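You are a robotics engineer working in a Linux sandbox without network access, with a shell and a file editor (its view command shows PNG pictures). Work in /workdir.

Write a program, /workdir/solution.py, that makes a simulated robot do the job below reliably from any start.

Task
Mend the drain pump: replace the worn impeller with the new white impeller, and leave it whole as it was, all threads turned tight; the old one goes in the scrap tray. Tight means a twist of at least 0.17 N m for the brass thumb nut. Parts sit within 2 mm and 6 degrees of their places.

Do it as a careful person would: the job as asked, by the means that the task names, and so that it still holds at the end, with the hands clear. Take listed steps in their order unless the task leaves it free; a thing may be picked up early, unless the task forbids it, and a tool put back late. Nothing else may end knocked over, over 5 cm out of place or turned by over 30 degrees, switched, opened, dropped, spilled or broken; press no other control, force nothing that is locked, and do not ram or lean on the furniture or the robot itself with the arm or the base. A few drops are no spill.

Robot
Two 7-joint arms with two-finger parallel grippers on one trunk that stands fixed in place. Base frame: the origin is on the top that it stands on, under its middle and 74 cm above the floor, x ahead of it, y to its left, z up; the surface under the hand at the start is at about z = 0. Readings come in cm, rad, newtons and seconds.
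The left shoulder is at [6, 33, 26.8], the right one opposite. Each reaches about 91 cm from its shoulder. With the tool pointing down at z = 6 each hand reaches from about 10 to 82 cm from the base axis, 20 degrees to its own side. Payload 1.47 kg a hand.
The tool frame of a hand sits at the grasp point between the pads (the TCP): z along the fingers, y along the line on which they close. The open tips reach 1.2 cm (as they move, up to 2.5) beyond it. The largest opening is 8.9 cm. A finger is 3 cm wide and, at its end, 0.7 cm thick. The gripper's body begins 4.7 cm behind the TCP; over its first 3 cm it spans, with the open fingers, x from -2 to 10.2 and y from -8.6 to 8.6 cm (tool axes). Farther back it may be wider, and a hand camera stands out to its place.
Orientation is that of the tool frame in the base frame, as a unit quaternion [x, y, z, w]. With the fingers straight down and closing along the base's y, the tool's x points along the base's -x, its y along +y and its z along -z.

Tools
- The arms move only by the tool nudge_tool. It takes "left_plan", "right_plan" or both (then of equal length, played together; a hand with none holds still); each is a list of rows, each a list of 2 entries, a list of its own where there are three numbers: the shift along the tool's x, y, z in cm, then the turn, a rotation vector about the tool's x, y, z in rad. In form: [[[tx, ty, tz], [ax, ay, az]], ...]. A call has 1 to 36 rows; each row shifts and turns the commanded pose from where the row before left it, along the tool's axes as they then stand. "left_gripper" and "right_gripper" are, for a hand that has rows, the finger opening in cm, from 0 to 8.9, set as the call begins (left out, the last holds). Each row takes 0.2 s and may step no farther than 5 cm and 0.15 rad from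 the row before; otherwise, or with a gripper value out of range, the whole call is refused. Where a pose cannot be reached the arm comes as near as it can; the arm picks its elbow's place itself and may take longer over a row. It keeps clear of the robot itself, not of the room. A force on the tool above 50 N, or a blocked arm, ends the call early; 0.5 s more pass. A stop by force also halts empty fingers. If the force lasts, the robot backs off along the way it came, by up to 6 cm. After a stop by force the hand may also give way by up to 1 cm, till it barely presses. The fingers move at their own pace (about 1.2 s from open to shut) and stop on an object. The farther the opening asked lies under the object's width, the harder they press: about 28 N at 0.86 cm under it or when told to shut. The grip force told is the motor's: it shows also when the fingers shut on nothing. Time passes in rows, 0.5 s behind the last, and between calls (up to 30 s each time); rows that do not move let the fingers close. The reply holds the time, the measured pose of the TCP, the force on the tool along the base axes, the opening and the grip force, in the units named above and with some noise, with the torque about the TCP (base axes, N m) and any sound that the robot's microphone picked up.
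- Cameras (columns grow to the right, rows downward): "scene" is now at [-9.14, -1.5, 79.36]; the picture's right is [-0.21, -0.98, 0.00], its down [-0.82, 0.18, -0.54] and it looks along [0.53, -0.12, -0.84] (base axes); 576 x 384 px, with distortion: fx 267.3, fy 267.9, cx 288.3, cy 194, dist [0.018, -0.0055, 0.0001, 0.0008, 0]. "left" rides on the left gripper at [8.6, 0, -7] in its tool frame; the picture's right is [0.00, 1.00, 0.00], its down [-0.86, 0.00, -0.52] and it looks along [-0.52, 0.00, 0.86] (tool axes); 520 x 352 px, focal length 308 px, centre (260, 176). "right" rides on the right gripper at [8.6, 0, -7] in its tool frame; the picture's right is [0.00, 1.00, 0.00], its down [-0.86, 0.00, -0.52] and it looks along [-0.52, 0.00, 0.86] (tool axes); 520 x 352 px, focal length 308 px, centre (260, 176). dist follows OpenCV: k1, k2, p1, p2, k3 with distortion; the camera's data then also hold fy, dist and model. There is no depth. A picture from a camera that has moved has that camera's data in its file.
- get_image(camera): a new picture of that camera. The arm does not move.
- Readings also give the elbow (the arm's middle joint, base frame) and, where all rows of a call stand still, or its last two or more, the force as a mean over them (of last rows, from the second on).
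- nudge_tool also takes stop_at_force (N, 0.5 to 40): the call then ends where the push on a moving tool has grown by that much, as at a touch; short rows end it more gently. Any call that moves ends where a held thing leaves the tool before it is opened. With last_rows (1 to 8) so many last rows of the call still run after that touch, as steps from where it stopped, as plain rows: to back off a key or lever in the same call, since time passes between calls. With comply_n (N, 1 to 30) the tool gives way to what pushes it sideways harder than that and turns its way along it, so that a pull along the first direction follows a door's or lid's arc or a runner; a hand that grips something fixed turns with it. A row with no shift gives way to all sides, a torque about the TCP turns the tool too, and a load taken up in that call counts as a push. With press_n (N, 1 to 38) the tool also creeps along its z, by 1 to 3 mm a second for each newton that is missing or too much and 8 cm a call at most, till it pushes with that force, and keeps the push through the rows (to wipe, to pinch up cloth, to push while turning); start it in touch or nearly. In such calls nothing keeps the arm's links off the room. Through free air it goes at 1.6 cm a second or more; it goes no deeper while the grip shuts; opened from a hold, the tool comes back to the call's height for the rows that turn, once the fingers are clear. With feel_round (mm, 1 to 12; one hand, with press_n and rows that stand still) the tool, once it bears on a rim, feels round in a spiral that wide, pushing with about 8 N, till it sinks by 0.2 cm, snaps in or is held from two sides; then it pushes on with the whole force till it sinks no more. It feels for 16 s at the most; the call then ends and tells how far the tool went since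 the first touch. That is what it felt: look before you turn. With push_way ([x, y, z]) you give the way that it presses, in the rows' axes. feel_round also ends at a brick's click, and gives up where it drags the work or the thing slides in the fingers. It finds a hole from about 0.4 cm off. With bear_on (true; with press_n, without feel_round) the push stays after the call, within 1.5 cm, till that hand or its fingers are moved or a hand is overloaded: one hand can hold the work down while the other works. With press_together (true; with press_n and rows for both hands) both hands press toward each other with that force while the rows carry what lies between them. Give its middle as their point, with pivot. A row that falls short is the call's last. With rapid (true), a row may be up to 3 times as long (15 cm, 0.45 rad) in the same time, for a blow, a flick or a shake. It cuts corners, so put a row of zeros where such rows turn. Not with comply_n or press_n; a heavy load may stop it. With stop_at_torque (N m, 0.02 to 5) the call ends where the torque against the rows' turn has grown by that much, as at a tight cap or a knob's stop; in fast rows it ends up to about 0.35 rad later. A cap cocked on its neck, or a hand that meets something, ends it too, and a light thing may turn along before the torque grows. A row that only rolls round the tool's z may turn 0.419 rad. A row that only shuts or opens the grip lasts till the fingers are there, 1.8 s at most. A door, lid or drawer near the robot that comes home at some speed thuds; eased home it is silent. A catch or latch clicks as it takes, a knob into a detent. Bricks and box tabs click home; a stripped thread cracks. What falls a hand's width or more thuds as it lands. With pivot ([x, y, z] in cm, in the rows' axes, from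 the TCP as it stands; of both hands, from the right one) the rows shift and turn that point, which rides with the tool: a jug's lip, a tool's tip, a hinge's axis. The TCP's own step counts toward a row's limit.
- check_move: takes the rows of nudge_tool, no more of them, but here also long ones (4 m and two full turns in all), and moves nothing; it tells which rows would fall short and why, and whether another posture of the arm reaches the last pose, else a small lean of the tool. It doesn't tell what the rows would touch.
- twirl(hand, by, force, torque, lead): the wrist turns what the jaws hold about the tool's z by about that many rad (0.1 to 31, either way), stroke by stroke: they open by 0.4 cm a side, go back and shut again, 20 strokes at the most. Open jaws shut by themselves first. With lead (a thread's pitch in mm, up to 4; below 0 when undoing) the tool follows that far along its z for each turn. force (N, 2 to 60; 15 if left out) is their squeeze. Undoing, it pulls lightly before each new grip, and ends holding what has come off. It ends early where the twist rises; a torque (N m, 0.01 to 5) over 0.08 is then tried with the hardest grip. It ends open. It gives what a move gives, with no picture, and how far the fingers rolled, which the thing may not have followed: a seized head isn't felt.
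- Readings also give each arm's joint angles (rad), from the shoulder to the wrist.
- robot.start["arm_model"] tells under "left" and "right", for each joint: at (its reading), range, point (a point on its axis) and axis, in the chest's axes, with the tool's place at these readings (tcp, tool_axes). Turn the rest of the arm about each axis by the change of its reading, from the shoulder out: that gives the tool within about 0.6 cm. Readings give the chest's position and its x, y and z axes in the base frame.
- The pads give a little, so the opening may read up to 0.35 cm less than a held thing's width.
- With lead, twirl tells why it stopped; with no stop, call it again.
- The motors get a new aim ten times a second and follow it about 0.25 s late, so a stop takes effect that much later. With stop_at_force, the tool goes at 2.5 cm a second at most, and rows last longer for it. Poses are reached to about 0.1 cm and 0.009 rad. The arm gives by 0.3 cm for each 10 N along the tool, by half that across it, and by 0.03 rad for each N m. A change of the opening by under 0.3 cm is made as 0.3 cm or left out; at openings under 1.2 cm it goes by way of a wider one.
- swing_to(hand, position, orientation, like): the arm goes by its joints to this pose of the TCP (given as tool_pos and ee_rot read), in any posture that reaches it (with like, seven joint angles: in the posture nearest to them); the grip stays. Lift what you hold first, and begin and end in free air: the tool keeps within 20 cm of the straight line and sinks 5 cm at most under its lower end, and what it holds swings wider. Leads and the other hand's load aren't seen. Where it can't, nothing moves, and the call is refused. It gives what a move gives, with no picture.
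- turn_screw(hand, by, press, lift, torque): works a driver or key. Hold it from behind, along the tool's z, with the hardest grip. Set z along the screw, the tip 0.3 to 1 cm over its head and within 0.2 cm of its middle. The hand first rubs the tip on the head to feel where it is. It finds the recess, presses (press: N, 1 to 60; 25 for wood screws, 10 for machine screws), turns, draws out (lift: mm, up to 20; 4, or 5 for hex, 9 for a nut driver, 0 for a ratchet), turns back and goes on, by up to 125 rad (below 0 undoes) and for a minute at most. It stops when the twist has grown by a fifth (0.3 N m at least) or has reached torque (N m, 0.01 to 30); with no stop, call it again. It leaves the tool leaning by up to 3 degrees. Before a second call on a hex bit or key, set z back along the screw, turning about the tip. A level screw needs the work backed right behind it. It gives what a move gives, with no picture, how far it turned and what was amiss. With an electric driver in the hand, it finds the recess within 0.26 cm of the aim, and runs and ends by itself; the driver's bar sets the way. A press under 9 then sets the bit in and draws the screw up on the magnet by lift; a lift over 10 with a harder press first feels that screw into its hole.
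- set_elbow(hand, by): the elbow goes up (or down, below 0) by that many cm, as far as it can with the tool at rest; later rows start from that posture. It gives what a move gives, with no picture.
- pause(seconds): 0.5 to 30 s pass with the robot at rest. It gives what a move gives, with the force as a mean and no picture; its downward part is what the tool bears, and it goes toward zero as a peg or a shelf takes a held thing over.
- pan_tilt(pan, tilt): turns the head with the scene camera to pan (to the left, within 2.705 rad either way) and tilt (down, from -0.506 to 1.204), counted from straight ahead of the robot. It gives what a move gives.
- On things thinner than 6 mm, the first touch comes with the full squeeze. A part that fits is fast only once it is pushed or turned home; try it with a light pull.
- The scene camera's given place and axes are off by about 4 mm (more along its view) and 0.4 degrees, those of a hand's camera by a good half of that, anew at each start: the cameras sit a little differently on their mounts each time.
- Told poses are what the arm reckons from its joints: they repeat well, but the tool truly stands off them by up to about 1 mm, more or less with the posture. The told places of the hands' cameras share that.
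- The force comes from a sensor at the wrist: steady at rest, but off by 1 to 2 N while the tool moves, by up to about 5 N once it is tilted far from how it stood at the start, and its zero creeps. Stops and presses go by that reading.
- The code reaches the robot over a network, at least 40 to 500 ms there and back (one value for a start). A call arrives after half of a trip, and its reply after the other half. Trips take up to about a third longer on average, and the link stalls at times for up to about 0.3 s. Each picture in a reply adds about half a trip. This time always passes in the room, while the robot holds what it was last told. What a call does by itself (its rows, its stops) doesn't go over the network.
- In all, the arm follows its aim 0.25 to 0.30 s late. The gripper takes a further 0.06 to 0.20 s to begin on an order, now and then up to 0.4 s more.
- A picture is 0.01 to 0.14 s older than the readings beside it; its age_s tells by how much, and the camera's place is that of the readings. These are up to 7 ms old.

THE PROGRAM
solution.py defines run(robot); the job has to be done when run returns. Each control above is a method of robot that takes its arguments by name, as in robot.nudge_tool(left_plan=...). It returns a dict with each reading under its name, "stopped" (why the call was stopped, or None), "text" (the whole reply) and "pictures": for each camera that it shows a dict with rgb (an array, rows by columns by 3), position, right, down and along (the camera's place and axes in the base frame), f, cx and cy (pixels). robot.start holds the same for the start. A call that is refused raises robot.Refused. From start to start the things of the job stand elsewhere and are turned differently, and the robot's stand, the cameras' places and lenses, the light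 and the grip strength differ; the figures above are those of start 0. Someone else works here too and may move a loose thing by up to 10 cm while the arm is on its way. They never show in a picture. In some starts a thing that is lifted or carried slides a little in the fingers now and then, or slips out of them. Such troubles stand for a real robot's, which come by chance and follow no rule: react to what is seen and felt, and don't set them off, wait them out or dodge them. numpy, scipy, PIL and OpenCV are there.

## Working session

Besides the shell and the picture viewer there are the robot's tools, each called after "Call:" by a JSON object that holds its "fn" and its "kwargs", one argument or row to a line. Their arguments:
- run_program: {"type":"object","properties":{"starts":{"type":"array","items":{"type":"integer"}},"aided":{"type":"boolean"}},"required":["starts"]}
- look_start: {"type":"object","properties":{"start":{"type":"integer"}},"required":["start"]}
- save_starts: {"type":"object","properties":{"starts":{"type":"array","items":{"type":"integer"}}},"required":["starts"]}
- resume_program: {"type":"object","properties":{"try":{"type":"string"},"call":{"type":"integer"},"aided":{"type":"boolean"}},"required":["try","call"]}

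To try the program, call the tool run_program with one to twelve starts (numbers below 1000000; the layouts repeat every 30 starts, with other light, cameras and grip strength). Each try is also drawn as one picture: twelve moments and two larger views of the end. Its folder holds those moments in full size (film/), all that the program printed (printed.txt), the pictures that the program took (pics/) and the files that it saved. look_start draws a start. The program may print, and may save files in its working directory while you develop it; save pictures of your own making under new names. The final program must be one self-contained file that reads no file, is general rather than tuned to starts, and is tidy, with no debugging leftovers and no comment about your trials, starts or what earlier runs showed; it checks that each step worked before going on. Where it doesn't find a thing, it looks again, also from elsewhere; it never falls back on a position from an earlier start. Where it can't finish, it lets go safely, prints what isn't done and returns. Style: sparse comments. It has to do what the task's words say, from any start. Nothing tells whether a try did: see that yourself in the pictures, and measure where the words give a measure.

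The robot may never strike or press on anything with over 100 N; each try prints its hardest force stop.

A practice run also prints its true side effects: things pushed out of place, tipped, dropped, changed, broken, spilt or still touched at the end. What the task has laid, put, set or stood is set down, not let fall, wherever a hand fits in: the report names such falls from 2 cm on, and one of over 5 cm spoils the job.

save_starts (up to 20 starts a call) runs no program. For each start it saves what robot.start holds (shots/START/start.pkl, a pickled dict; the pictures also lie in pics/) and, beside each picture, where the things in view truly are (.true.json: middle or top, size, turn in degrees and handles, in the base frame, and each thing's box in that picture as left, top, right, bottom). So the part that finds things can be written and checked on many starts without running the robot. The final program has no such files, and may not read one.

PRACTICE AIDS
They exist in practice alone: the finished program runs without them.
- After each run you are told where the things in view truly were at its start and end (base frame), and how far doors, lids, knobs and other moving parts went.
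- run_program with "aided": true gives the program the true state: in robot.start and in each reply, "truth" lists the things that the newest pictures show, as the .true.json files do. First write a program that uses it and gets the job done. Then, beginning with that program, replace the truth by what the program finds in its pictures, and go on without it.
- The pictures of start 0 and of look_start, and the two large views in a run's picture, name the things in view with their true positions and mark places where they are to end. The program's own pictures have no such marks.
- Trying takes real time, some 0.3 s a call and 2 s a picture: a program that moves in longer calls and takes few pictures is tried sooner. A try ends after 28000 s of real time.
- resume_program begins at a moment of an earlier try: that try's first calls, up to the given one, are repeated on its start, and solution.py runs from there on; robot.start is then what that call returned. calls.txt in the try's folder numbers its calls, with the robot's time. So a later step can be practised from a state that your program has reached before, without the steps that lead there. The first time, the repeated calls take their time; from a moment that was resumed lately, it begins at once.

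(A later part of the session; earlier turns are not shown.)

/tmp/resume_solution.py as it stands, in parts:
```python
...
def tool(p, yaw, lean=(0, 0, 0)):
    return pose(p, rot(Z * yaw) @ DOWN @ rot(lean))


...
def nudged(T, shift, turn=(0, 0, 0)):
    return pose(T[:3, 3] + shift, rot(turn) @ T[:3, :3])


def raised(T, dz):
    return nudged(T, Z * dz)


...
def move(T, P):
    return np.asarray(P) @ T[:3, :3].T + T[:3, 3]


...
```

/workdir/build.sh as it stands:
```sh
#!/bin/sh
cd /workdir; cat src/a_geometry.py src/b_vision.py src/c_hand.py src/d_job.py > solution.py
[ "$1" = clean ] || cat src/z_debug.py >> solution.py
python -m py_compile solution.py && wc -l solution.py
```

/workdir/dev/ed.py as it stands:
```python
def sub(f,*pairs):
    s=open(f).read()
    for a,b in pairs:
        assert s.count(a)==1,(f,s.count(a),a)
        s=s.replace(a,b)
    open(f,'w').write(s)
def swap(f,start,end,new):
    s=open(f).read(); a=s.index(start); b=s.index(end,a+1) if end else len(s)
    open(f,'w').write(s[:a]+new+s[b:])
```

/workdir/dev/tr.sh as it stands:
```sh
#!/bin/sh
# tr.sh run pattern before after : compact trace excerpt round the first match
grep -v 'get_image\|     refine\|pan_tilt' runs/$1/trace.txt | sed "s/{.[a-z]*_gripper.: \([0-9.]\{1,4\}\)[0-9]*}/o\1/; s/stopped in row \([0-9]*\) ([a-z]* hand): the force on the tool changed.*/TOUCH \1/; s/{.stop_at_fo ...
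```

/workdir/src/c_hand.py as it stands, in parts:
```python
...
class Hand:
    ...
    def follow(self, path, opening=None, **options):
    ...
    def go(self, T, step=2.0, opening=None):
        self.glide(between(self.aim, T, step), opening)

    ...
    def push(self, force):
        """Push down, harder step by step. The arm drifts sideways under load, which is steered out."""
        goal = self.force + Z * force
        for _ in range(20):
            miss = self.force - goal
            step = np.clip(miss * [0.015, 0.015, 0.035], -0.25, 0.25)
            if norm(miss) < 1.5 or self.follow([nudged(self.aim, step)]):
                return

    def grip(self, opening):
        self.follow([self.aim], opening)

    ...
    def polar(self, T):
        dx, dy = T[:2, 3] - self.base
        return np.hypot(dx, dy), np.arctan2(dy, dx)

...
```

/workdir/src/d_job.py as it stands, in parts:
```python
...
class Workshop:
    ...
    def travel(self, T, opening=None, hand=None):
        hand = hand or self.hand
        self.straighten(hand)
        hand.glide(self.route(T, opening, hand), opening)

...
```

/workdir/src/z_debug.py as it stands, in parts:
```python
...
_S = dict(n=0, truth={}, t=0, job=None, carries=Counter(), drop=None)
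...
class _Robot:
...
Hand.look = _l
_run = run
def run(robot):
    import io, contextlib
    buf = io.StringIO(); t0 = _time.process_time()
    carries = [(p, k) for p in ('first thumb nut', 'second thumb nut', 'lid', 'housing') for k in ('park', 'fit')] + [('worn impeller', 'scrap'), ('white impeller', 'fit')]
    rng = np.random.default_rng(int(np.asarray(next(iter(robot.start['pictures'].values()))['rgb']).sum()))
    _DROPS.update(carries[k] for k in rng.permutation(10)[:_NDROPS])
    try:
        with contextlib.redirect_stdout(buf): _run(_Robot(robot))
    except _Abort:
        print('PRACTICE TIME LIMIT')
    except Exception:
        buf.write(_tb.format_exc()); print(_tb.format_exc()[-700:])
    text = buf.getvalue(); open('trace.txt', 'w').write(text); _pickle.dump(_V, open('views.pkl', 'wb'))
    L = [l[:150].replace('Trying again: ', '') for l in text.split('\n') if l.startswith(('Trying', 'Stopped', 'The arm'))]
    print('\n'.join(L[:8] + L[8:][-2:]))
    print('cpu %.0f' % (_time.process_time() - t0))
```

Call:
{"fn": "run_program", "kwargs": {
  "starts": [90,92,93,95,102,103,104,105,106,107,108,109],
  "aided": true
}}

```text
start 90: the program ran to its end; ended at 1150 s after 278 calls; force stops 0; side effects: none; picture: runs/046_start90/film.png
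truly, at the start (base frame, cm): white impeller middle [52.2, 5.6, 1.2], turned 81.0 degrees; pump housing middle [35.3, -10.0, 9.4], turned -90.0 degrees; inlet lid middle [36.8, -10.0, 13.6], turned -90.0 degrees; brass thumb nut middle [36.8, -4.6, 13.5], turned -90.0 degrees; brass thumb nut middle [36.8, -15.4, 13.5], turned -90.0 degrees; scrap tray inside top [32.1, -39.8, 0.3], turned -91.0 degrees; scrap tray middle [32.1, -39.8, 1.4], turned -91.0 degrees; leaflet middle [61.3, -22.8, 13.3], turned -95.0 degrees
truly, at the end (base frame, cm): white impeller middle [36.8, -10.0, 7.9], turned 90.0 degrees; pump housing middle [35.4, -10.0, 9.4], turned -90.0 degrees; inlet lid middle [36.9, -9.9, 13.6], turned -90.0 degrees; brass thumb nut middle [36.8, -4.6, 13.6], turned 132.0 degrees; brass thumb nut middle [36.8, -15.4, 13.6], turned 125.0 degrees; worn impeller middle [32.5, -39.6, 1.6], turned -133.0 degrees; scrap tray inside top [32.1, -39.8, 0.3], turned -91.0 degrees

cpu 22

start 92: the program ran to its end; ended at 1345 s after 323 calls; force stops 0; side effects: none; picture: runs/046_start92/film.png
truly, at the start (base frame, cm): white impeller middle [22.6, 33.6, 1.2], turned 84.0 degrees; pump housing middle [30.3, -10.0, 9.4], turned -90.0 degrees; inlet lid middle [31.8, -10.0, 13.6], turned -90.0 degrees; brass thumb nut middle [31.8, -4.6, 13.5], turned -90.0 degrees; brass thumb nut middle [31.8, -15.4, 13.5], turned -90.0 degrees; scrap tray inside top [26.3, -41.7, 0.3], turned -70.0 degrees; leaflet middle [53.0, -0.5, 13.3], turned -86.0 degrees
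truly, at the end (base frame, cm): pump housing middle [30.4, -10.0, 9.4], turned -90.0 degrees; inlet lid middle [31.9, -10.1, 13.6], turned -90.0 degrees; brass thumb nut middle [31.8, -4.6, 13.6], turned -107.0 degrees; brass thumb nut middle [31.8, -15.4, 13.6], turned 30.0 degrees; worn impeller middle [26.8, -41.7, 1.6], turned -162.0 degrees; scrap tray inside top [26.3, -41.7, 0.3], turned -70.0 degrees; scrap tray middle [26.3, -41.7, 1.4], turned -70.0 degrees
the first thumb nut is not where it was.
cpu 27

start 93: the program ran to its end; ended at 1272 s after 307 calls; force stops 0; side effects: none; picture: runs/046_start93/film.png
truly, at the start (base frame, cm): white impeller middle [31.9, 24.1, 1.2], turned 70.0 degrees; pump housing middle [35.3, 5.0, 9.4], turned -90.0 degrees; inlet lid middle [36.8, 5.0, 13.6], turned -90.0 degrees; brass thumb nut middle [36.8, 10.4, 13.5], turned -90.0 degrees; brass thumb nut middle [36.8, -0.4, 13.5], turned -90.0 degrees; scrap tray inside top [26.2, -21.4, 0.3], turned -120.0 degrees; leaflet middle [60.3, 14.8, 13.3], turned -107.0 degrees; scrap tray middle [26.2, -21.4, 1.4], turned -120.0 degrees
truly, at the end (base frame, cm): pump housing middle [35.4, 5.1, 9.4], turned -90.0 degrees; inlet lid middle [36.8, 5.0, 13.6], turned -90.0 degrees; brass thumb nut middle [36.8, 10.4, 13.6], turned -117.0 degrees; brass thumb nut middle [36.8, -0.4, 13.6], turned -3.0 degrees; worn impeller middle [26.3, -21.2, 1.6], turned -121.0 degrees; scrap tray inside top [26.2, -21.4, 0.3], turned -120.0 degrees

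cpu 23

start 95: the program ran to its end; ended at 1140 s after 284 calls; force stops 0; side effects: none; picture: runs/046_start95/film.png
truly, at the start (base frame, cm): white impeller middle [24.7, -4.1, 1.2], turned -154.0 degrees; pump housing middle [35.3, 0.0, 9.4], turned -90.0 degrees; inlet lid middle [36.8, 0.0, 13.6], turned -90.0 degrees; brass thumb nut middle [36.8, 5.4, 13.5], turned -90.0 degrees; brass thumb nut middle [36.8, -5.4, 13.5], turned -90.0 degrees; scrap tray inside top [37.0, -31.3, 0.3], turned -78.0 degrees; scrap tray middle [37.0, -31.3, 1.4], turned -78.0 degrees; leaflet middle [58.8, 1.8, 13.3], turned -105.0 degrees
truly, at the end (base frame, cm): pump housing middle [35.4, 0.1, 9.4], turned -90.0 degrees; inlet lid middle [36.8, 0.0, 13.6], turned -90.0 degrees; brass thumb nut middle [36.8, 5.4, 13.6], turned 62.0 degrees; brass thumb nut middle [36.8, -5.4, 13.6], turned -21.0 degrees; worn impeller middle [37.2, -30.9, 1.6], turned -122.0 degrees; scrap tray inside top [37.0, -31.3, 0.3], turned -78.0 degrees

cpu 21

start 102: the program ran to its end; ended at 1162 s after 284 calls; force stops 0; side effects: none; picture: runs/046_start102/film.png
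truly, at the start (base frame, cm): white impeller middle [28.5, 7.6, 1.2], turned 112.0 degrees; pump housing middle [35.3, -5.0, 9.4], turned -90.0 degrees; inlet lid middle [36.8, -5.0, 13.6], turned -90.0 degrees; brass thumb nut middle [36.8, 0.4, 13.5], turned -90.0 degrees; brass thumb nut middle [36.8, -10.4, 13.5], turned -90.0 degrees; scrap tray inside top [36.5, -30.5, 0.3], turned -59.0 degrees; leaflet middle [64.3, -2.5, 13.3], turned -80.0 degrees; scrap tray middle [36.5, -30.5, 1.4], turned -59.0 degrees
truly, at the end (base frame, cm): white impeller middle [36.8, -5.0, 8.0], turned 90.0 degrees; pump housing middle [35.4, -5.0, 9.4], turned -90.0 degrees; inlet lid middle [36.8, -5.0, 13.6], turned -91.0 degrees; brass thumb nut middle [36.8, 0.4, 13.6], turned -45.0 degrees; brass thumb nut middle [36.8, -10.4, 13.6], turned 134.0 degrees; worn impeller middle [36.9, -30.5, 1.6], turned -147.0 degrees; scrap tray inside top [36.5, -30.5, 0.3], turned -59.0 degrees

cpu 22

start 103: the program ran to its end; ended at 1136 s after 309 calls; force stops 0; side effects: none; picture: runs/046_start103/film.png
truly, at the start (base frame, cm): white impeller middle [25.5, 8.4, 1.2], turned 21.0 degrees; pump housing middle [35.3, -5.0, 9.4], turned -90.0 degrees; inlet lid middle [36.8, -5.0, 13.6], turned -90.0 degrees; brass thumb nut middle [36.8, 0.4, 13.5], turned -90.0 degrees; brass thumb nut middle [36.8, -10.4, 13.5], turned -90.0 degrees; scrap tray inside top [36.5, -37.0, 0.3], turned -109.0 degrees; leaflet middle [61.6, -0.8, 13.3], turned -79.0 degrees; scrap tray middle [36.5, -37.0, 1.4], turned -109.0 degrees
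truly, at the end (base frame, cm): white impeller middle [36.8, -5.0, 7.9], turned 90.0 degrees; pump housing middle [35.4, -5.0, 9.4], turned -90.0 degrees; inlet lid middle [36.8, -5.1, 13.6], turned -90.0 degrees; brass thumb nut middle [36.8, 0.4, 13.6], turned -93.0 degrees; brass thumb nut middle [36.8, -10.4, 13.6], turned -95.0 degrees; worn impeller middle [37.0, -36.8, 1.6], turned -155.0 degrees; scrap tray inside top [36.5, -37.0, 0.3], turned -109.0 degrees

cpu 22

start 104: the program ran to its end; ended at 1188 s after 283 calls; force stops 0; side effects: none; picture: runs/046_start104/film.png
truly, at the start (base frame, cm): white impeller middle [24.4, 18.6, 1.2], turned -100.0 degrees; pump housing middle [35.3, 0.0, 9.4], turned -90.0 degrees; inlet lid middle [36.8, 0.0, 13.6], turned -90.0 degrees; brass thumb nut middle [36.8, 5.4, 13.5], turned -90.0 degrees; brass thumb nut middle [36.8, -5.4, 13.5], turned -90.0 degrees; scrap tray inside top [32.4, -23.4, 0.3], turned -122.0 degrees; leaflet middle [60.3, -9.3, 13.3], turned -87.0 degrees; scrap tray middle [32.4, -23.4, 1.4], turned -122.0 degrees
truly, at the end (base frame, cm): pump housing middle [35.4, -0.1, 9.4], turned -90.0 degrees; inlet lid middle [36.8, 0.0, 13.6], turned -90.0 degrees; brass thumb nut middle [36.8, 5.4, 13.6], turned -82.0 degrees; brass thumb nut middle [36.8, -5.4, 13.6], turned -124.0 degrees; worn impeller middle [32.1, -23.5, 1.6], turned -122.0 degrees; scrap tray inside top [32.4, -23.4, 0.3], turned -122.0 degrees

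cpu 22

start 105: the program ran to its end; ended at 1208 s after 341 calls; force stops 0; side effects: none; picture: runs/046_start105/film.png
truly, at the start (base frame, cm): white impeller middle [11.9, 14.3, 1.2], turned -126.0 degrees; pump housing middle [20.3, 0.0, 9.4], turned -90.0 degrees; inlet lid middle [21.8, 0.0, 13.6], turned -90.0 degrees; brass thumb nut middle [21.8, 5.4, 13.5], turned -90.0 degrees; brass thumb nut middle [21.8, -5.4, 13.5], turned -90.0 degrees; scrap tray inside top [32.4, -30.9, 0.3], turned -115.0 degrees; leaflet middle [45.7, 0.0, 13.3], turned -88.0 degrees; scrap tray middle [32.4, -30.9, 1.4], turned -115.0 degrees
truly, at the end (base frame, cm): white impeller middle [21.8, 0.0, 7.9], turned -90.0 degrees; pump housing middle [20.4, 0.0, 9.4], turned -90.0 degrees; inlet lid middle [21.8, 0.1, 13.6], turned -90.0 degrees; brass thumb nut middle [21.8, 5.4, 13.6], turned 38.0 degrees; brass thumb nut middle [21.8, -5.4, 13.6], turned -109.0 degrees; worn impeller middle [33.0, -30.7, 1.6], turned -161.0 degrees; scrap tray inside top [32.4, -30.9, 0.3], turned -115.0 degrees
the white impeller has to be gripped anew.
the first thumb nut slipped out of the fingers.
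cpu 29

start 106: the program ran to its end; ended at 1171 s after 284 calls; force stops 0; side effects: none; picture: runs/046_start106/film.png
truly, at the start (base frame, cm): white impeller middle [41.3, 17.8, 1.2], turned 157.0 degrees; pump housing middle [35.3, 5.0, 9.4], turned -90.0 degrees; inlet lid middle [36.8, 5.0, 13.6], turned -90.0 degrees; brass thumb nut middle [36.8, 10.4, 13.5], turned -90.0 degrees; brass thumb nut middle [36.8, -0.4, 13.5], turned -90.0 degrees; scrap tray inside top [28.1, -25.6, 0.3], turned -126.0 degrees; leaflet middle [57.5, -6.9, 13.3], turned -95.0 degrees; scrap tray middle [28.1, -25.6, 1.4], turned -126.0 degrees
truly, at the end (base frame, cm): white impeller middle [36.8, 5.0, 7.9], turned 179.0 degrees; pump housing middle [35.2, 5.0, 9.4], turned -90.0 degrees; inlet lid middle [36.8, 5.0, 13.6], turned -90.0 degrees; brass thumb nut middle [36.8, 10.4, 13.6], turned 115.0 degrees; brass thumb nut middle [36.8, -0.4, 13.6], turned -43.0 degrees; worn impeller middle [28.3, -25.5, 1.6], turned -126.0 degrees; scrap tray inside top [28.1, -25.6, 0.3], turned -126.0 degrees

cpu 22

start 107: the program ran to its end; ended at 1268 s after 375 calls; force stops 0; side effects: none; picture: runs/046_start107/film.png
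truly, at the start (base frame, cm): white impeller middle [26.7, 4.6, 1.2], turned -110.0 degrees; pump housing middle [35.3, -5.0, 9.4], turned -90.0 degrees; inlet lid middle [36.8, -5.0, 13.6], turned -90.0 degrees; brass thumb nut middle [36.8, 0.4, 13.5], turned -90.0 degrees; brass thumb nut middle [36.8, -10.4, 13.5], turned -90.0 degrees; scrap tray inside top [32.0, -29.3, 0.3], turned -109.0 degrees; scrap tray middle [32.0, -29.3, 1.4], turned -109.0 degrees; leaflet middle [57.9, -10.6, 13.3], turned -97.0 degrees
truly, at the end (base frame, cm): pump housing middle [35.3, -4.9, 9.4], turned -90.0 degrees; inlet lid middle [36.9, -4.9, 13.6], turned -90.0 degrees; brass thumb nut middle [36.8, 0.4, 13.6], turned -157.0 degrees; brass thumb nut middle [36.8, -10.4, 13.6], turned -43.0 degrees; worn impeller middle [32.1, -29.0, 1.6], turned -109.0 degrees; scrap tray inside top [32.0, -29.3, 0.3], turned -109.0 degrees
the housing slipped out of the fingers.
the first thumb nut slipped out of the fingers.
the first thumb nut may not stand upright yet.
cpu 40

start 108: the program ran to its end; ended at 1169 s after 308 calls; force stops 0; side effects: none; picture: runs/046_start108/film.png
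truly, at the start (base frame, cm): white impeller middle [21.6, 13.3, 1.2], turned 48.0 degrees; pump housing middle [30.3, 5.0, 9.4], turned -90.0 degrees; inlet lid middle [31.8, 5.0, 13.6], turned -90.0 degrees; brass thumb nut middle [31.8, 10.4, 13.5], turned -90.0 degrees; brass thumb nut middle [31.8, -0.4, 13.5], turned -90.0 degrees; scrap tray inside top [24.0, -23.7, 0.3], turned -80.0 degrees; leaflet middle [53.5, 14.1, 13.3], turned -99.0 degrees; scrap tray middle [24.0, -23.7, 1.4], turned -80.0 degrees
truly, at the end (base frame, cm): pump housing middle [30.4, 5.0, 9.4], turned -90.0 degrees; inlet lid middle [31.9, 5.0, 13.6], turned -90.0 degrees; brass thumb nut middle [31.8, 10.4, 13.6], turned 59.0 degrees; brass thumb nut middle [31.8, -0.4, 13.6], turned -52.0 degrees; worn impeller middle [24.3, -23.4, 1.6], turned -127.0 degrees; scrap tray inside top [24.0, -23.7, 0.3], turned -80.0 degrees

cpu 23

start 109: the program ran to its end; ended at 1150 s after 294 calls; force stops 0; side effects: none; picture: runs/046_start109/film.png
truly, at the start (base frame, cm): white impeller middle [22.8, 12.8, 1.2], turned 178.0 degrees; pump housing middle [30.3, -10.0, 9.4], turned -90.0 degrees; inlet lid middle [31.8, -10.0, 13.6], turned -90.0 degrees; brass thumb nut middle [31.8, -4.6, 13.5], turned -90.0 degrees; brass thumb nut middle [31.8, -15.4, 13.5], turned -90.0 degrees; scrap tray inside top [33.8, -47.1, 0.3], turned -91.0 degrees; leaflet middle [49.6, 0.9, 13.3], turned -80.0 degrees; scrap tray middle [33.8, -47.1, 1.4], turned -91.0 degrees
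truly, at the end (base frame, cm): pump housing middle [30.4, -10.0, 9.4], turned -90.0 degrees; inlet lid middle [31.9, -9.9, 13.6], turned -90.0 degrees; brass thumb nut middle [31.8, -4.6, 13.6], turned -149.0 degrees; brass thumb nut middle [31.8, -15.4, 13.6], turned -62.0 degrees; worn impeller middle [34.2, -47.1, 1.6], turned -180.0 degrees; scrap tray inside top [33.8, -47.1, 0.3], turned -91.0 degrees; scrap tray middle [33.8, -47.1, 1.4], turned -91.0 degrees

cpu 23
```

```bash
cd /workdir && W=150 dev/tr.sh 046_start90 '== push_home' 0 24; for r in runs/046_*; do echo -n "$(basename $r): "; awk '/== push_home/{f=1} /== check_seat/{f=0} f' $r/trace.txt | grep ' n1  ' | sed 's/.* p\[[^,]*, [^,]*, \([0-9.]*\)\].*F\[\([^]]*\)\].*/\1 \2/; s/,//g' | awk '{l=sqrt($2*$2+$3*$3); if(l>m)m=l; if($4>z)z=$4; if($4<p-1)d=d" "p; p=$4; last=$0; n++} END{printf "n%d maxlat %.1f maxF %.1f snap at%s | last %s\n", n, m, z, d, last}'; done
```

```text
== push_home white impeller t642
#149 r n6 f15 t645 p[36.88,-9.91,15.18] y-1.57 l[0.0,0.01] F[-0.2,0.2,0.0] w5.4 g0.1 j[0.3,-0.2,0.3,2.5,0.1,0.9,-1.0] 
#150 r n1 o0.0 t646 p[36.77,-9.99,13.48] y-1.57 l[0.0,0.0] F[-0.4,0.3,0.3] w0.0 g16.4 j[0.3,-0.2,0.3,2.5,0.1,0.8,-1.0] 
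#151 r n1 o0.0 t647 p[36.77,-10.0,13.48] y-1.57 l[0.0,0.0] F[-0.1,0.7,0.3] w0.0 g16.4 j[0.3,-0.2,0.3,2.5,0.1,0.8,-1.0] 
#152 r n13 f6 t650 p[36.79,-10.01,12.29] y-1.57 l[0.0,0.0] F[-0.9,0.0,1.6] w0.0 g16.2 j[0.3,-0.1,0.3,2.5,0.1,0.8,-1.0] TOUCH 9
#153 r n1  t651 p[36.82,-10.0,12.29] y-1.57 l[0.0,0.0] F[-2.4,-1.1,5.2] w0.0 g22.1 j[0.3,-0.1,0.3,2.5,0.1,0.8,-1.0] 
#154 r n1  t652 p[36.83,-9.97,12.28] y-1.57 l[0.0,0.0] F[-4.5,-2.3,11.8] w0.0 g22.1 j[0.3,-0.1,0.3,2.5,0.1,0.8,-1.0] 
#155 r n1  t653 p[36.87,-9.94,12.27] y-1.57 l[0.0,0.0] F[-4.0,-3.4,15.1] w0.0 g22.0 j[0.3,-0.1,0.3,2.5,0.1,0.8,-1.0] 
#156 r n1  t654 p[36.94,-9.88,12.27] y-1.57 l[-0.01,0.0] F[-4.0,-2.9,20.2] w0.0 g16.2 j[0.3,-0.1,0.3,2.5,0.1,0.8,-1.0] 
#157 r n1  t655 p[36.93,-9.9,12.2] y-1.57 l[-0.01,0.0] F[-5.1,-3.3,22.5] w0.0 g16.1 j[0.3,-0.1,0.3,2.5,0.1,0.7,-1.0] 
#158 r n1  t656 p[36.9,-9.94,12.08] y-1.57 l[-0.01,0.01] F[-6.5,-3.6,26.4] w0.0 g16.4 j[0.3,-0.1,0.3,2.5,0.1,0.7,-1.0] 
#159 r n1  t657 p[36.83,-9.96,11.79] y-1.57 l[-0.01,0.0] F[-5.3,-3.7,24.1] w0.0 g22.5 j[0.3,-0.1,0.3,2.5,0.1,0.7,-1.0] 
#160 r n1  t658 p[36.75,-9.99,11.52] y-1.57 l[-0.01,0.01] F[-5.0,-2.2,24.3] w0.0 g21.5 j[0.3,-0.1,0.3,2.5,0.1,0.7,-1.0] 
#161 r n1  t658 p[36.75,-9.99,11.51] y-1.57 l[-0.01,0.01] F[-6.4,-3.6,29.2] w0.0 g22.0 j[0.3,-0.1,0.3,2.5,0.1,0.7,-1.0] 
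#162 r n1  t660 p[36.74,-9.99,11.51] y-1.57 l[-0.01,0.01] F[-6.3,-4.7,33.3] w0.0 g22.0 j[0.3,-0.1,0.3,2.5,0.1,0.7,-1.0] 
#163 r n1  t660 p[36.73,-9.99,11.51] y-1.57 l[-0.02,0.01] F[-6.9,-4.5,38.6] w0.0 g22.0 j[0.3,-0.1,0.3,2.5,0.1,0.7,-1.0] 
#164 r n1  t661 p[36.73,-10.0,11.5] y-1.57 l[-0.02,0.01] F[-7.8,-3.2,40.3] w0.0 g22.0 j[0.3,-0.1,0.3,2.5,0.1,0.7,-1.0] 
#165 r n1  t662 p[36.73,-10.0,11.5] y-1.57 l[-0.02,0.01] F[-5.5,-2.9,39.4] w0.0 g22.3 j[0.3,-0.1,0.3,2.5,0.1,0.7,-1.0] 
#166 r n1  t663 p[36.72,-10.0,11.5] y-1.57 l[-0.02,0.01] F[-4.1,-3.5,40.8] w0.0 g22.3 j[0.3,-0.1,0.3,2.5,0.1,0.7,-1.0] 
#167 r n1  t664 p[36.72,-10.0,11.5] y-1.57 l[-0.02,0.02] F[-4.4,-1.4,40.0] w0.0 g21.6 j[0.3,-0.1,0.3,2.5,0.1,0.7,-1.0] 
#168 r n1  t665 p[36.71,-10.0,11.5] y-1.57 l[-0.02,0.02] F[-3.5,-2.1,41.4] w0.0 g21.7 j[0.3,-0.1,0.3,2.5,0.1,0.7,-1.0] 
#169 r n1  t666 p[36.71,-10.01,11.5] y-1.57 l[-0.02,0.02] F[-3.3,-2.4,41.1] w0.0 g21.9 j[0.3,-0.1,0.3,2.5,0.1,0.7,-1.0] 
#170 r n1  t667 p[36.7,-10.01,11.5] y-1.57 l[-0.03,0.02] F[-1.2,0.0,39.3] w0.0 g22.7 j[0.3,-0.1,0.3,2.5,0.1,0.7,-1.0] 
#171 r n1  t668 p[36.7,-10.01,11.5] y-1.57 l[-0.03,0.02] F[-2.1,-0.8,41.7] w0.0 g22.4 j[0.3,-0.1,0.3,2.5,0.1,0.7,-1.0] 
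#172 r n5  t670 p[36.81,-9.97,13.38] y4.71 l[-0.01,0.0] F[-0.6,0.3,0.4] w0.0 g16.5 j[0.3,-0.2,0.3,2.5,0.1,0.8,-1.0] 
046_start102: n16 maxlat 9.0 maxF 41.3 snap at | last 11.46 -1.2 -0.7 41.3
046_start103: n18 maxlat 8.8 maxF 41.0 snap at 37.8 40.9 | last 11.52 -0.5 0.9 40.2
046_start104: n18 maxlat 7.9 maxF 40.3 snap at 39.6 39.8 | last 11.45 0.8 -0.1 38.8
046_start105: n16 maxlat 10.5 maxF 40.9 snap at 39.7 40.9 | last 11.51 -1.1 1.0 39.8
046_start106: n19 maxlat 9.0 maxF 40.7 snap at | last 11.5 0.1 -1.3 39.2
046_start107: n20 maxlat 8.9 maxF 40.9 snap at 18.4 | last 11.45 -0.7 -1.4 40.9
046_start108: n18 maxlat 9.5 maxF 42.2 snap at 41.6 42.2 | last 11.45 -0.5 0.4 40.6
046_start109: n17 maxlat 9.4 maxF 41.4 snap at 40.2 | last 11.52 -1.2 -0.4 40.6
046_start90: n19 maxlat 8.4 maxF 41.7 snap at 26.4 41.1 | last 11.5 -2.1 -0.8 41.7
046_start92: n18 maxlat 7.6 maxF 39.8 snap at 39.7 | last 11.5 -0.2 0.8 39.8
046_start93: n19 maxlat 8.2 maxF 41.9 snap at 39.6 41.9 | last 11.51 -0.4 0.1 40.3
046_start95: n19 maxlat 8.3 maxF 41.1 snap at | last 11.54 -0.3 -0.9 41.1
```

```bash
cd /workdir && for r in runs/046_*; do echo -n "$(basename $r): "; grep -h " twirl .*'by': -31\|'stop_at_force': 12" $r/trace.txt | sed 's/.* p\[[^,]*, [^,]*, \([0-9.]*\)\].*rolled: \(-[0-9]*\)[^|]*| strokes: \([0-9]*\)\(.*\)/\1,\2,\3\4/; s/ | stopped: it has come off.*/OFF/; s/^#.*stopped in row.*/pull-held/; s/^#.*/pull-FREE/' | cut -c1-40 | tr '\n' ' '; echo; done; grep -h "stop_at_torque\|'by': 31" runs/046_start10[23]/trace.txt | sed 's/ j\[[^]]*\]//' | cut -c1-330
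```

```text
046_start102: 16.08,-16,7 16.12,-12,5 16.69,-9,4OFF 15.89,-13,5 16.1,-12,5 16.21,-12,5 16.76,-3,2OFF 
046_start103: 15.76,-13,6 16.04,-12,5 16.34,-12,5 pull-FREE 15.93,-14,7 16.17,-15,6 16.69,-9,4OFF 
046_start104: 15.84,-13,5 16.04,-15,6 16.17,-10,7 pull-FREE 15.9,-16,6 16.06,-12,5 16.56,-9,4OFF 
046_start105: 15.86,-16,6 16.05,-12,5 16.7,-12,5OFF 15.93,-14,7 16.04,-12,5 16.8,-12,5OFF 
046_start106: 15.91,-17,6 16.14,-13,5 16.86,-15,6OFF 15.8,-17,6 16.15,-15,6 16.71,-6,3OFF 
046_start107: 15.74,-16,7 16.03,-12,5 16.77,-12,5OFF 16.08,-13,6 16.17,-15,6 16.81,-9,4OFF 
046_start108: 15.77,-14,6 16.18,-12,5 16.29,-12,5 pull-FREE 15.83,-17,6 16.06,-12,5 16.75,-9,4OFF 
046_start109: 15.91,-13,6 16.12,-15,6 16.65,-9,4OFF 15.89,-14,7 16.23,-15,6 16.76,-10,6OFF 
046_start90: 15.75,-16,6 16.15,-12,5 16.66,-12,5OFF 15.87,-13,6 16.04,-12,5 16.87,-15,6OFF 
046_start92: 15.61,-13,5 15.98,-12,5 16.64,-12,5OFF 15.7,-14,6 16.0,-12,5 16.2,-12,5 16.61,-3,3OFF 
046_start93: 15.81,-13,6 15.99,-12,5 16.7,-12,5OFF 15.64,-13,5 16.05,-15,6 16.2,-10,7 | stopped: it turns too hard, pull-held 16.29,-5,7 pull-FREE 
046_start95: 15.91,-17,6 16.09,-12,5 16.78,-12,5OFF 16.01,-14,6 15.99,-12,5 16.19,-12,5 16.9,-12,6OFF 
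#227 twirl r n0 {'by': 31, 'force': 15, 'lead': 1, 'torque': 0.3} t780 p[36.72, 0.34, 15.84] y1.35 l[0.01, -0.01] F[-0.3, 0.8, 0.7] w3.81 g0.0 fingers rolled: 20.246 | strokes: 7
#231 twirl r n0 {'by': 31, 'force': 15, 'lead': 1, 'torque': 0.3} t845 p[36.73, 0.35, 15.71] y1.34 l[0.0, -0.01] F[-0.3, 1.3, 0.7] w3.81 g0.1 fingers rolled: 15.708 | strokes: 6
#235 twirl r n0 {'by': 31, 'force': 15, 'lead': 1, 'torque': 0.3} t909 p[36.77, 0.52, 15.49] y4.65 l[0.0, 0.01] F[-0.3, 1.4, 0.5] w3.76 g0.0 fingers rolled: 6.493 | strokes: 7
#239 twirl r n0 {'by': 31, 'force': 15, 'lead': 1, 'torque': 0.3} t941 p[36.71, 0.42, 15.57] y2.55 l[-0.0, -0.0] F[0.0, 1.2, 0.3] w3.76 g0.0 fingers rolled: 5.096 | strokes: 4 | stopped: the twist at the wrist rose to the torque asked for
#245 nudge r n33 {'stop_at_torque': 0.27} t952 p[36.77, 0.37, 15.64] y4.16 l[0.0, -0.0] F[-0.7, 1.8, 0.9] w2.44 g28.2 stopped in row 11 (right hand): the torque grew by the amount asked; the commanded pose is now the measured one
#266 twirl r n0 {'by': 31, 'force': 15, 'lead': 1, 'torque': 0.3} t1042 p[36.69, -10.46, 15.78] y0.30 l[-0.01, 0.01] F[0.2, 1.1, 0.3] w3.81 g0.0 fingers rolled: 19.722 | strokes: 7
#270 twirl r n0 {'by': 31, 'force': 15, 'lead': 1, 'torque': 0.3} t1106 p[36.77, -10.44, 15.61] y0.29 l[-0.0, 0.0] F[0.2, 1.0, 0.5] w3.81 g0.1 fingers rolled: 15.708 | strokes: 6
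#274 twirl r n0 {'by': 31, 'force': 15, 'lead': 1, 'torque': 0.3} t1143 p[36.77, -10.38, 15.64] y1.50 l[0.0, 0.0] F[0.2, 0.9, 0.4] w3.76 g0.0 fingers rolled: 2.775 | strokes: 4 | stopped: the twist at the wrist rose to the torque asked for
#280 nudge r n33 {'stop_at_torque': 0.27} t1153 p[36.77, -10.39, 15.62] y4.16 l[-0.0, -0.0] F[0.2, 1.0, 0.3] w2.4 g27.9 stopped in row 5 (right hand): the torque grew by the amount asked; the commanded pose is now the measured one
#252 twirl r n0 {'by': 31, 'force': 15, 'lead': 1, 'torque': 0.3} t817 p[36.81, 0.42, 15.97] y1.42 l[-0.01, 0.0] F[0.4, 0.6, -0.1] w3.8 g0.2 fingers rolled: 17.802 | strokes: 7
#256 twirl r n0 {'by': 31, 'force': 15, 'lead': 1, 'torque': 0.3} t881 p[36.81, 0.41, 15.89] y1.42 l[-0.0, -0.01] F[0.5, 0.7, -0.1] w3.8 g0.1 fingers rolled: 15.708 | strokes: 6
#260 twirl r n0 {'by': 31, 'force': 15, 'lead': 1, 'torque': 0.3} t917 p[36.81, 0.4, 15.62] y4.32 l[-0.0, -0.01] F[0.7, 0.4, -0.2] w3.76 g0.0 fingers rolled: 4.067 | strokes: 4 | stopped: the twist at the wrist rose to the torque asked for
#266 nudge r n33 {'stop_at_torque': 0.27} t923 p[36.81, 0.4, 15.6] y4.38 l[0.0, 0.0] F[0.3, 1.1, -0.2] w2.4 g27.7 stopped in row 4 (right hand): the torque grew by the amount asked; the commanded pose is now the measured one
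#287 twirl r n0 {'by': 31, 'force': 15, 'lead': 1, 'torque': 0.3} t1012 p[36.71, -10.47, 15.93] y0.38 l[-0.01, 0.01] F[0.7, 0.7, -0.2] w3.76 g0.0 fingers rolled: 20.42 | strokes: 7
#291 twirl r n0 {'by': 31, 'force': 15, 'lead': 1, 'torque': 0.3} t1075 p[36.8, -10.43, 15.65] y0.37 l[-0.01, 0.0] F[0.8, 1.0, -0.4] w3.76 g0.1 fingers rolled: 15.708 | strokes: 6
#295 twirl r n0 {'by': 31, 'force': 15, 'lead': 1, 'torque': 0.3} t1101 p[36.79, -10.44, 15.6] y1.81 l[0.0, 0.0] F[0.3, 0.9, -0.2] w3.76 g0.1 fingers rolled: 1.606 | strokes: 3 | stopped: the twist at the wrist rose to the torque asked for
#301 nudge r n33 {'stop_at_torque': 0.27} t1118 p[36.75, -10.41, 15.57] y3.29 l[-0.0, -0.0] F[1.2, 0.3, -0.5] w2.44 g27.7 
#305 nudge r n33 {'stop_at_torque': 0.27} t1128 p[36.82, -10.37, 15.62] y3.77 l[-0.0, -0.0] F[0.8, 0.9, -0.5] w2.44 g27.5 stopped in row 18 (right hand): the torque grew by the amount asked; the commanded pose is now the measured one
```

```bash
cd /workdir && sed -i 's/miss \* \[0.015, 0.015, 0.035\]/miss * [0.03, 0.03, 0.035]/' src/c_hand.py && cat > /tmp/e.py <<'EOF'
import sys; sys.path.insert(0, 'dev')
from ed import sub
sub('src/z_debug.py',
 ("""        with contextlib.redirect_stdout(buf): _run(_Robot(robot))
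""", """        with contextlib.redirect_stdout(buf):
            _run(_Robot(robot))
            if _MEASURE: _measure(robot)
"""),
 ("""('Trying', 'Stopped', 'The arm')""", """('Trying', 'Stopped', 'The arm', 'TORQUE')"""),
 ("""l[:150]""", """l[:260]"""),
 ("""_run = run
""", """_run = run
_MEASURE = True
def _measure(robot):
    job = _S['job']; hand = job.hand
    for nut in job.nuts:
        seat = job.plate.pose @ nut.seat
        T = tool(move(seat, Z * nut.reach), hand.polar(seat)[1] + hand.side * np.pi)
        job.travel(raised(T, 5), nut.opening); hand.go(T, 1.0); hand.grip(0)
        def twist(): return robot.pause(seconds=0.6)[hand.name + '_torque'][2]
        zero = twist(); out = []
        for k in range(22):
            hand.follow([nudged(hand.aim, 0 * Z, Z * 0.012)]); out.append(round(zero - twist(), 2))
        print('TORQUE', nut.name, 'peak', max(out), ' '.join(map(str, out)))
        hand.grip(nut.opening); hand.go(raised(hand.aim, 6))
"""))
EOF
python /tmp/e.py && ./build.sh
```

```text
1720 solution.py
```

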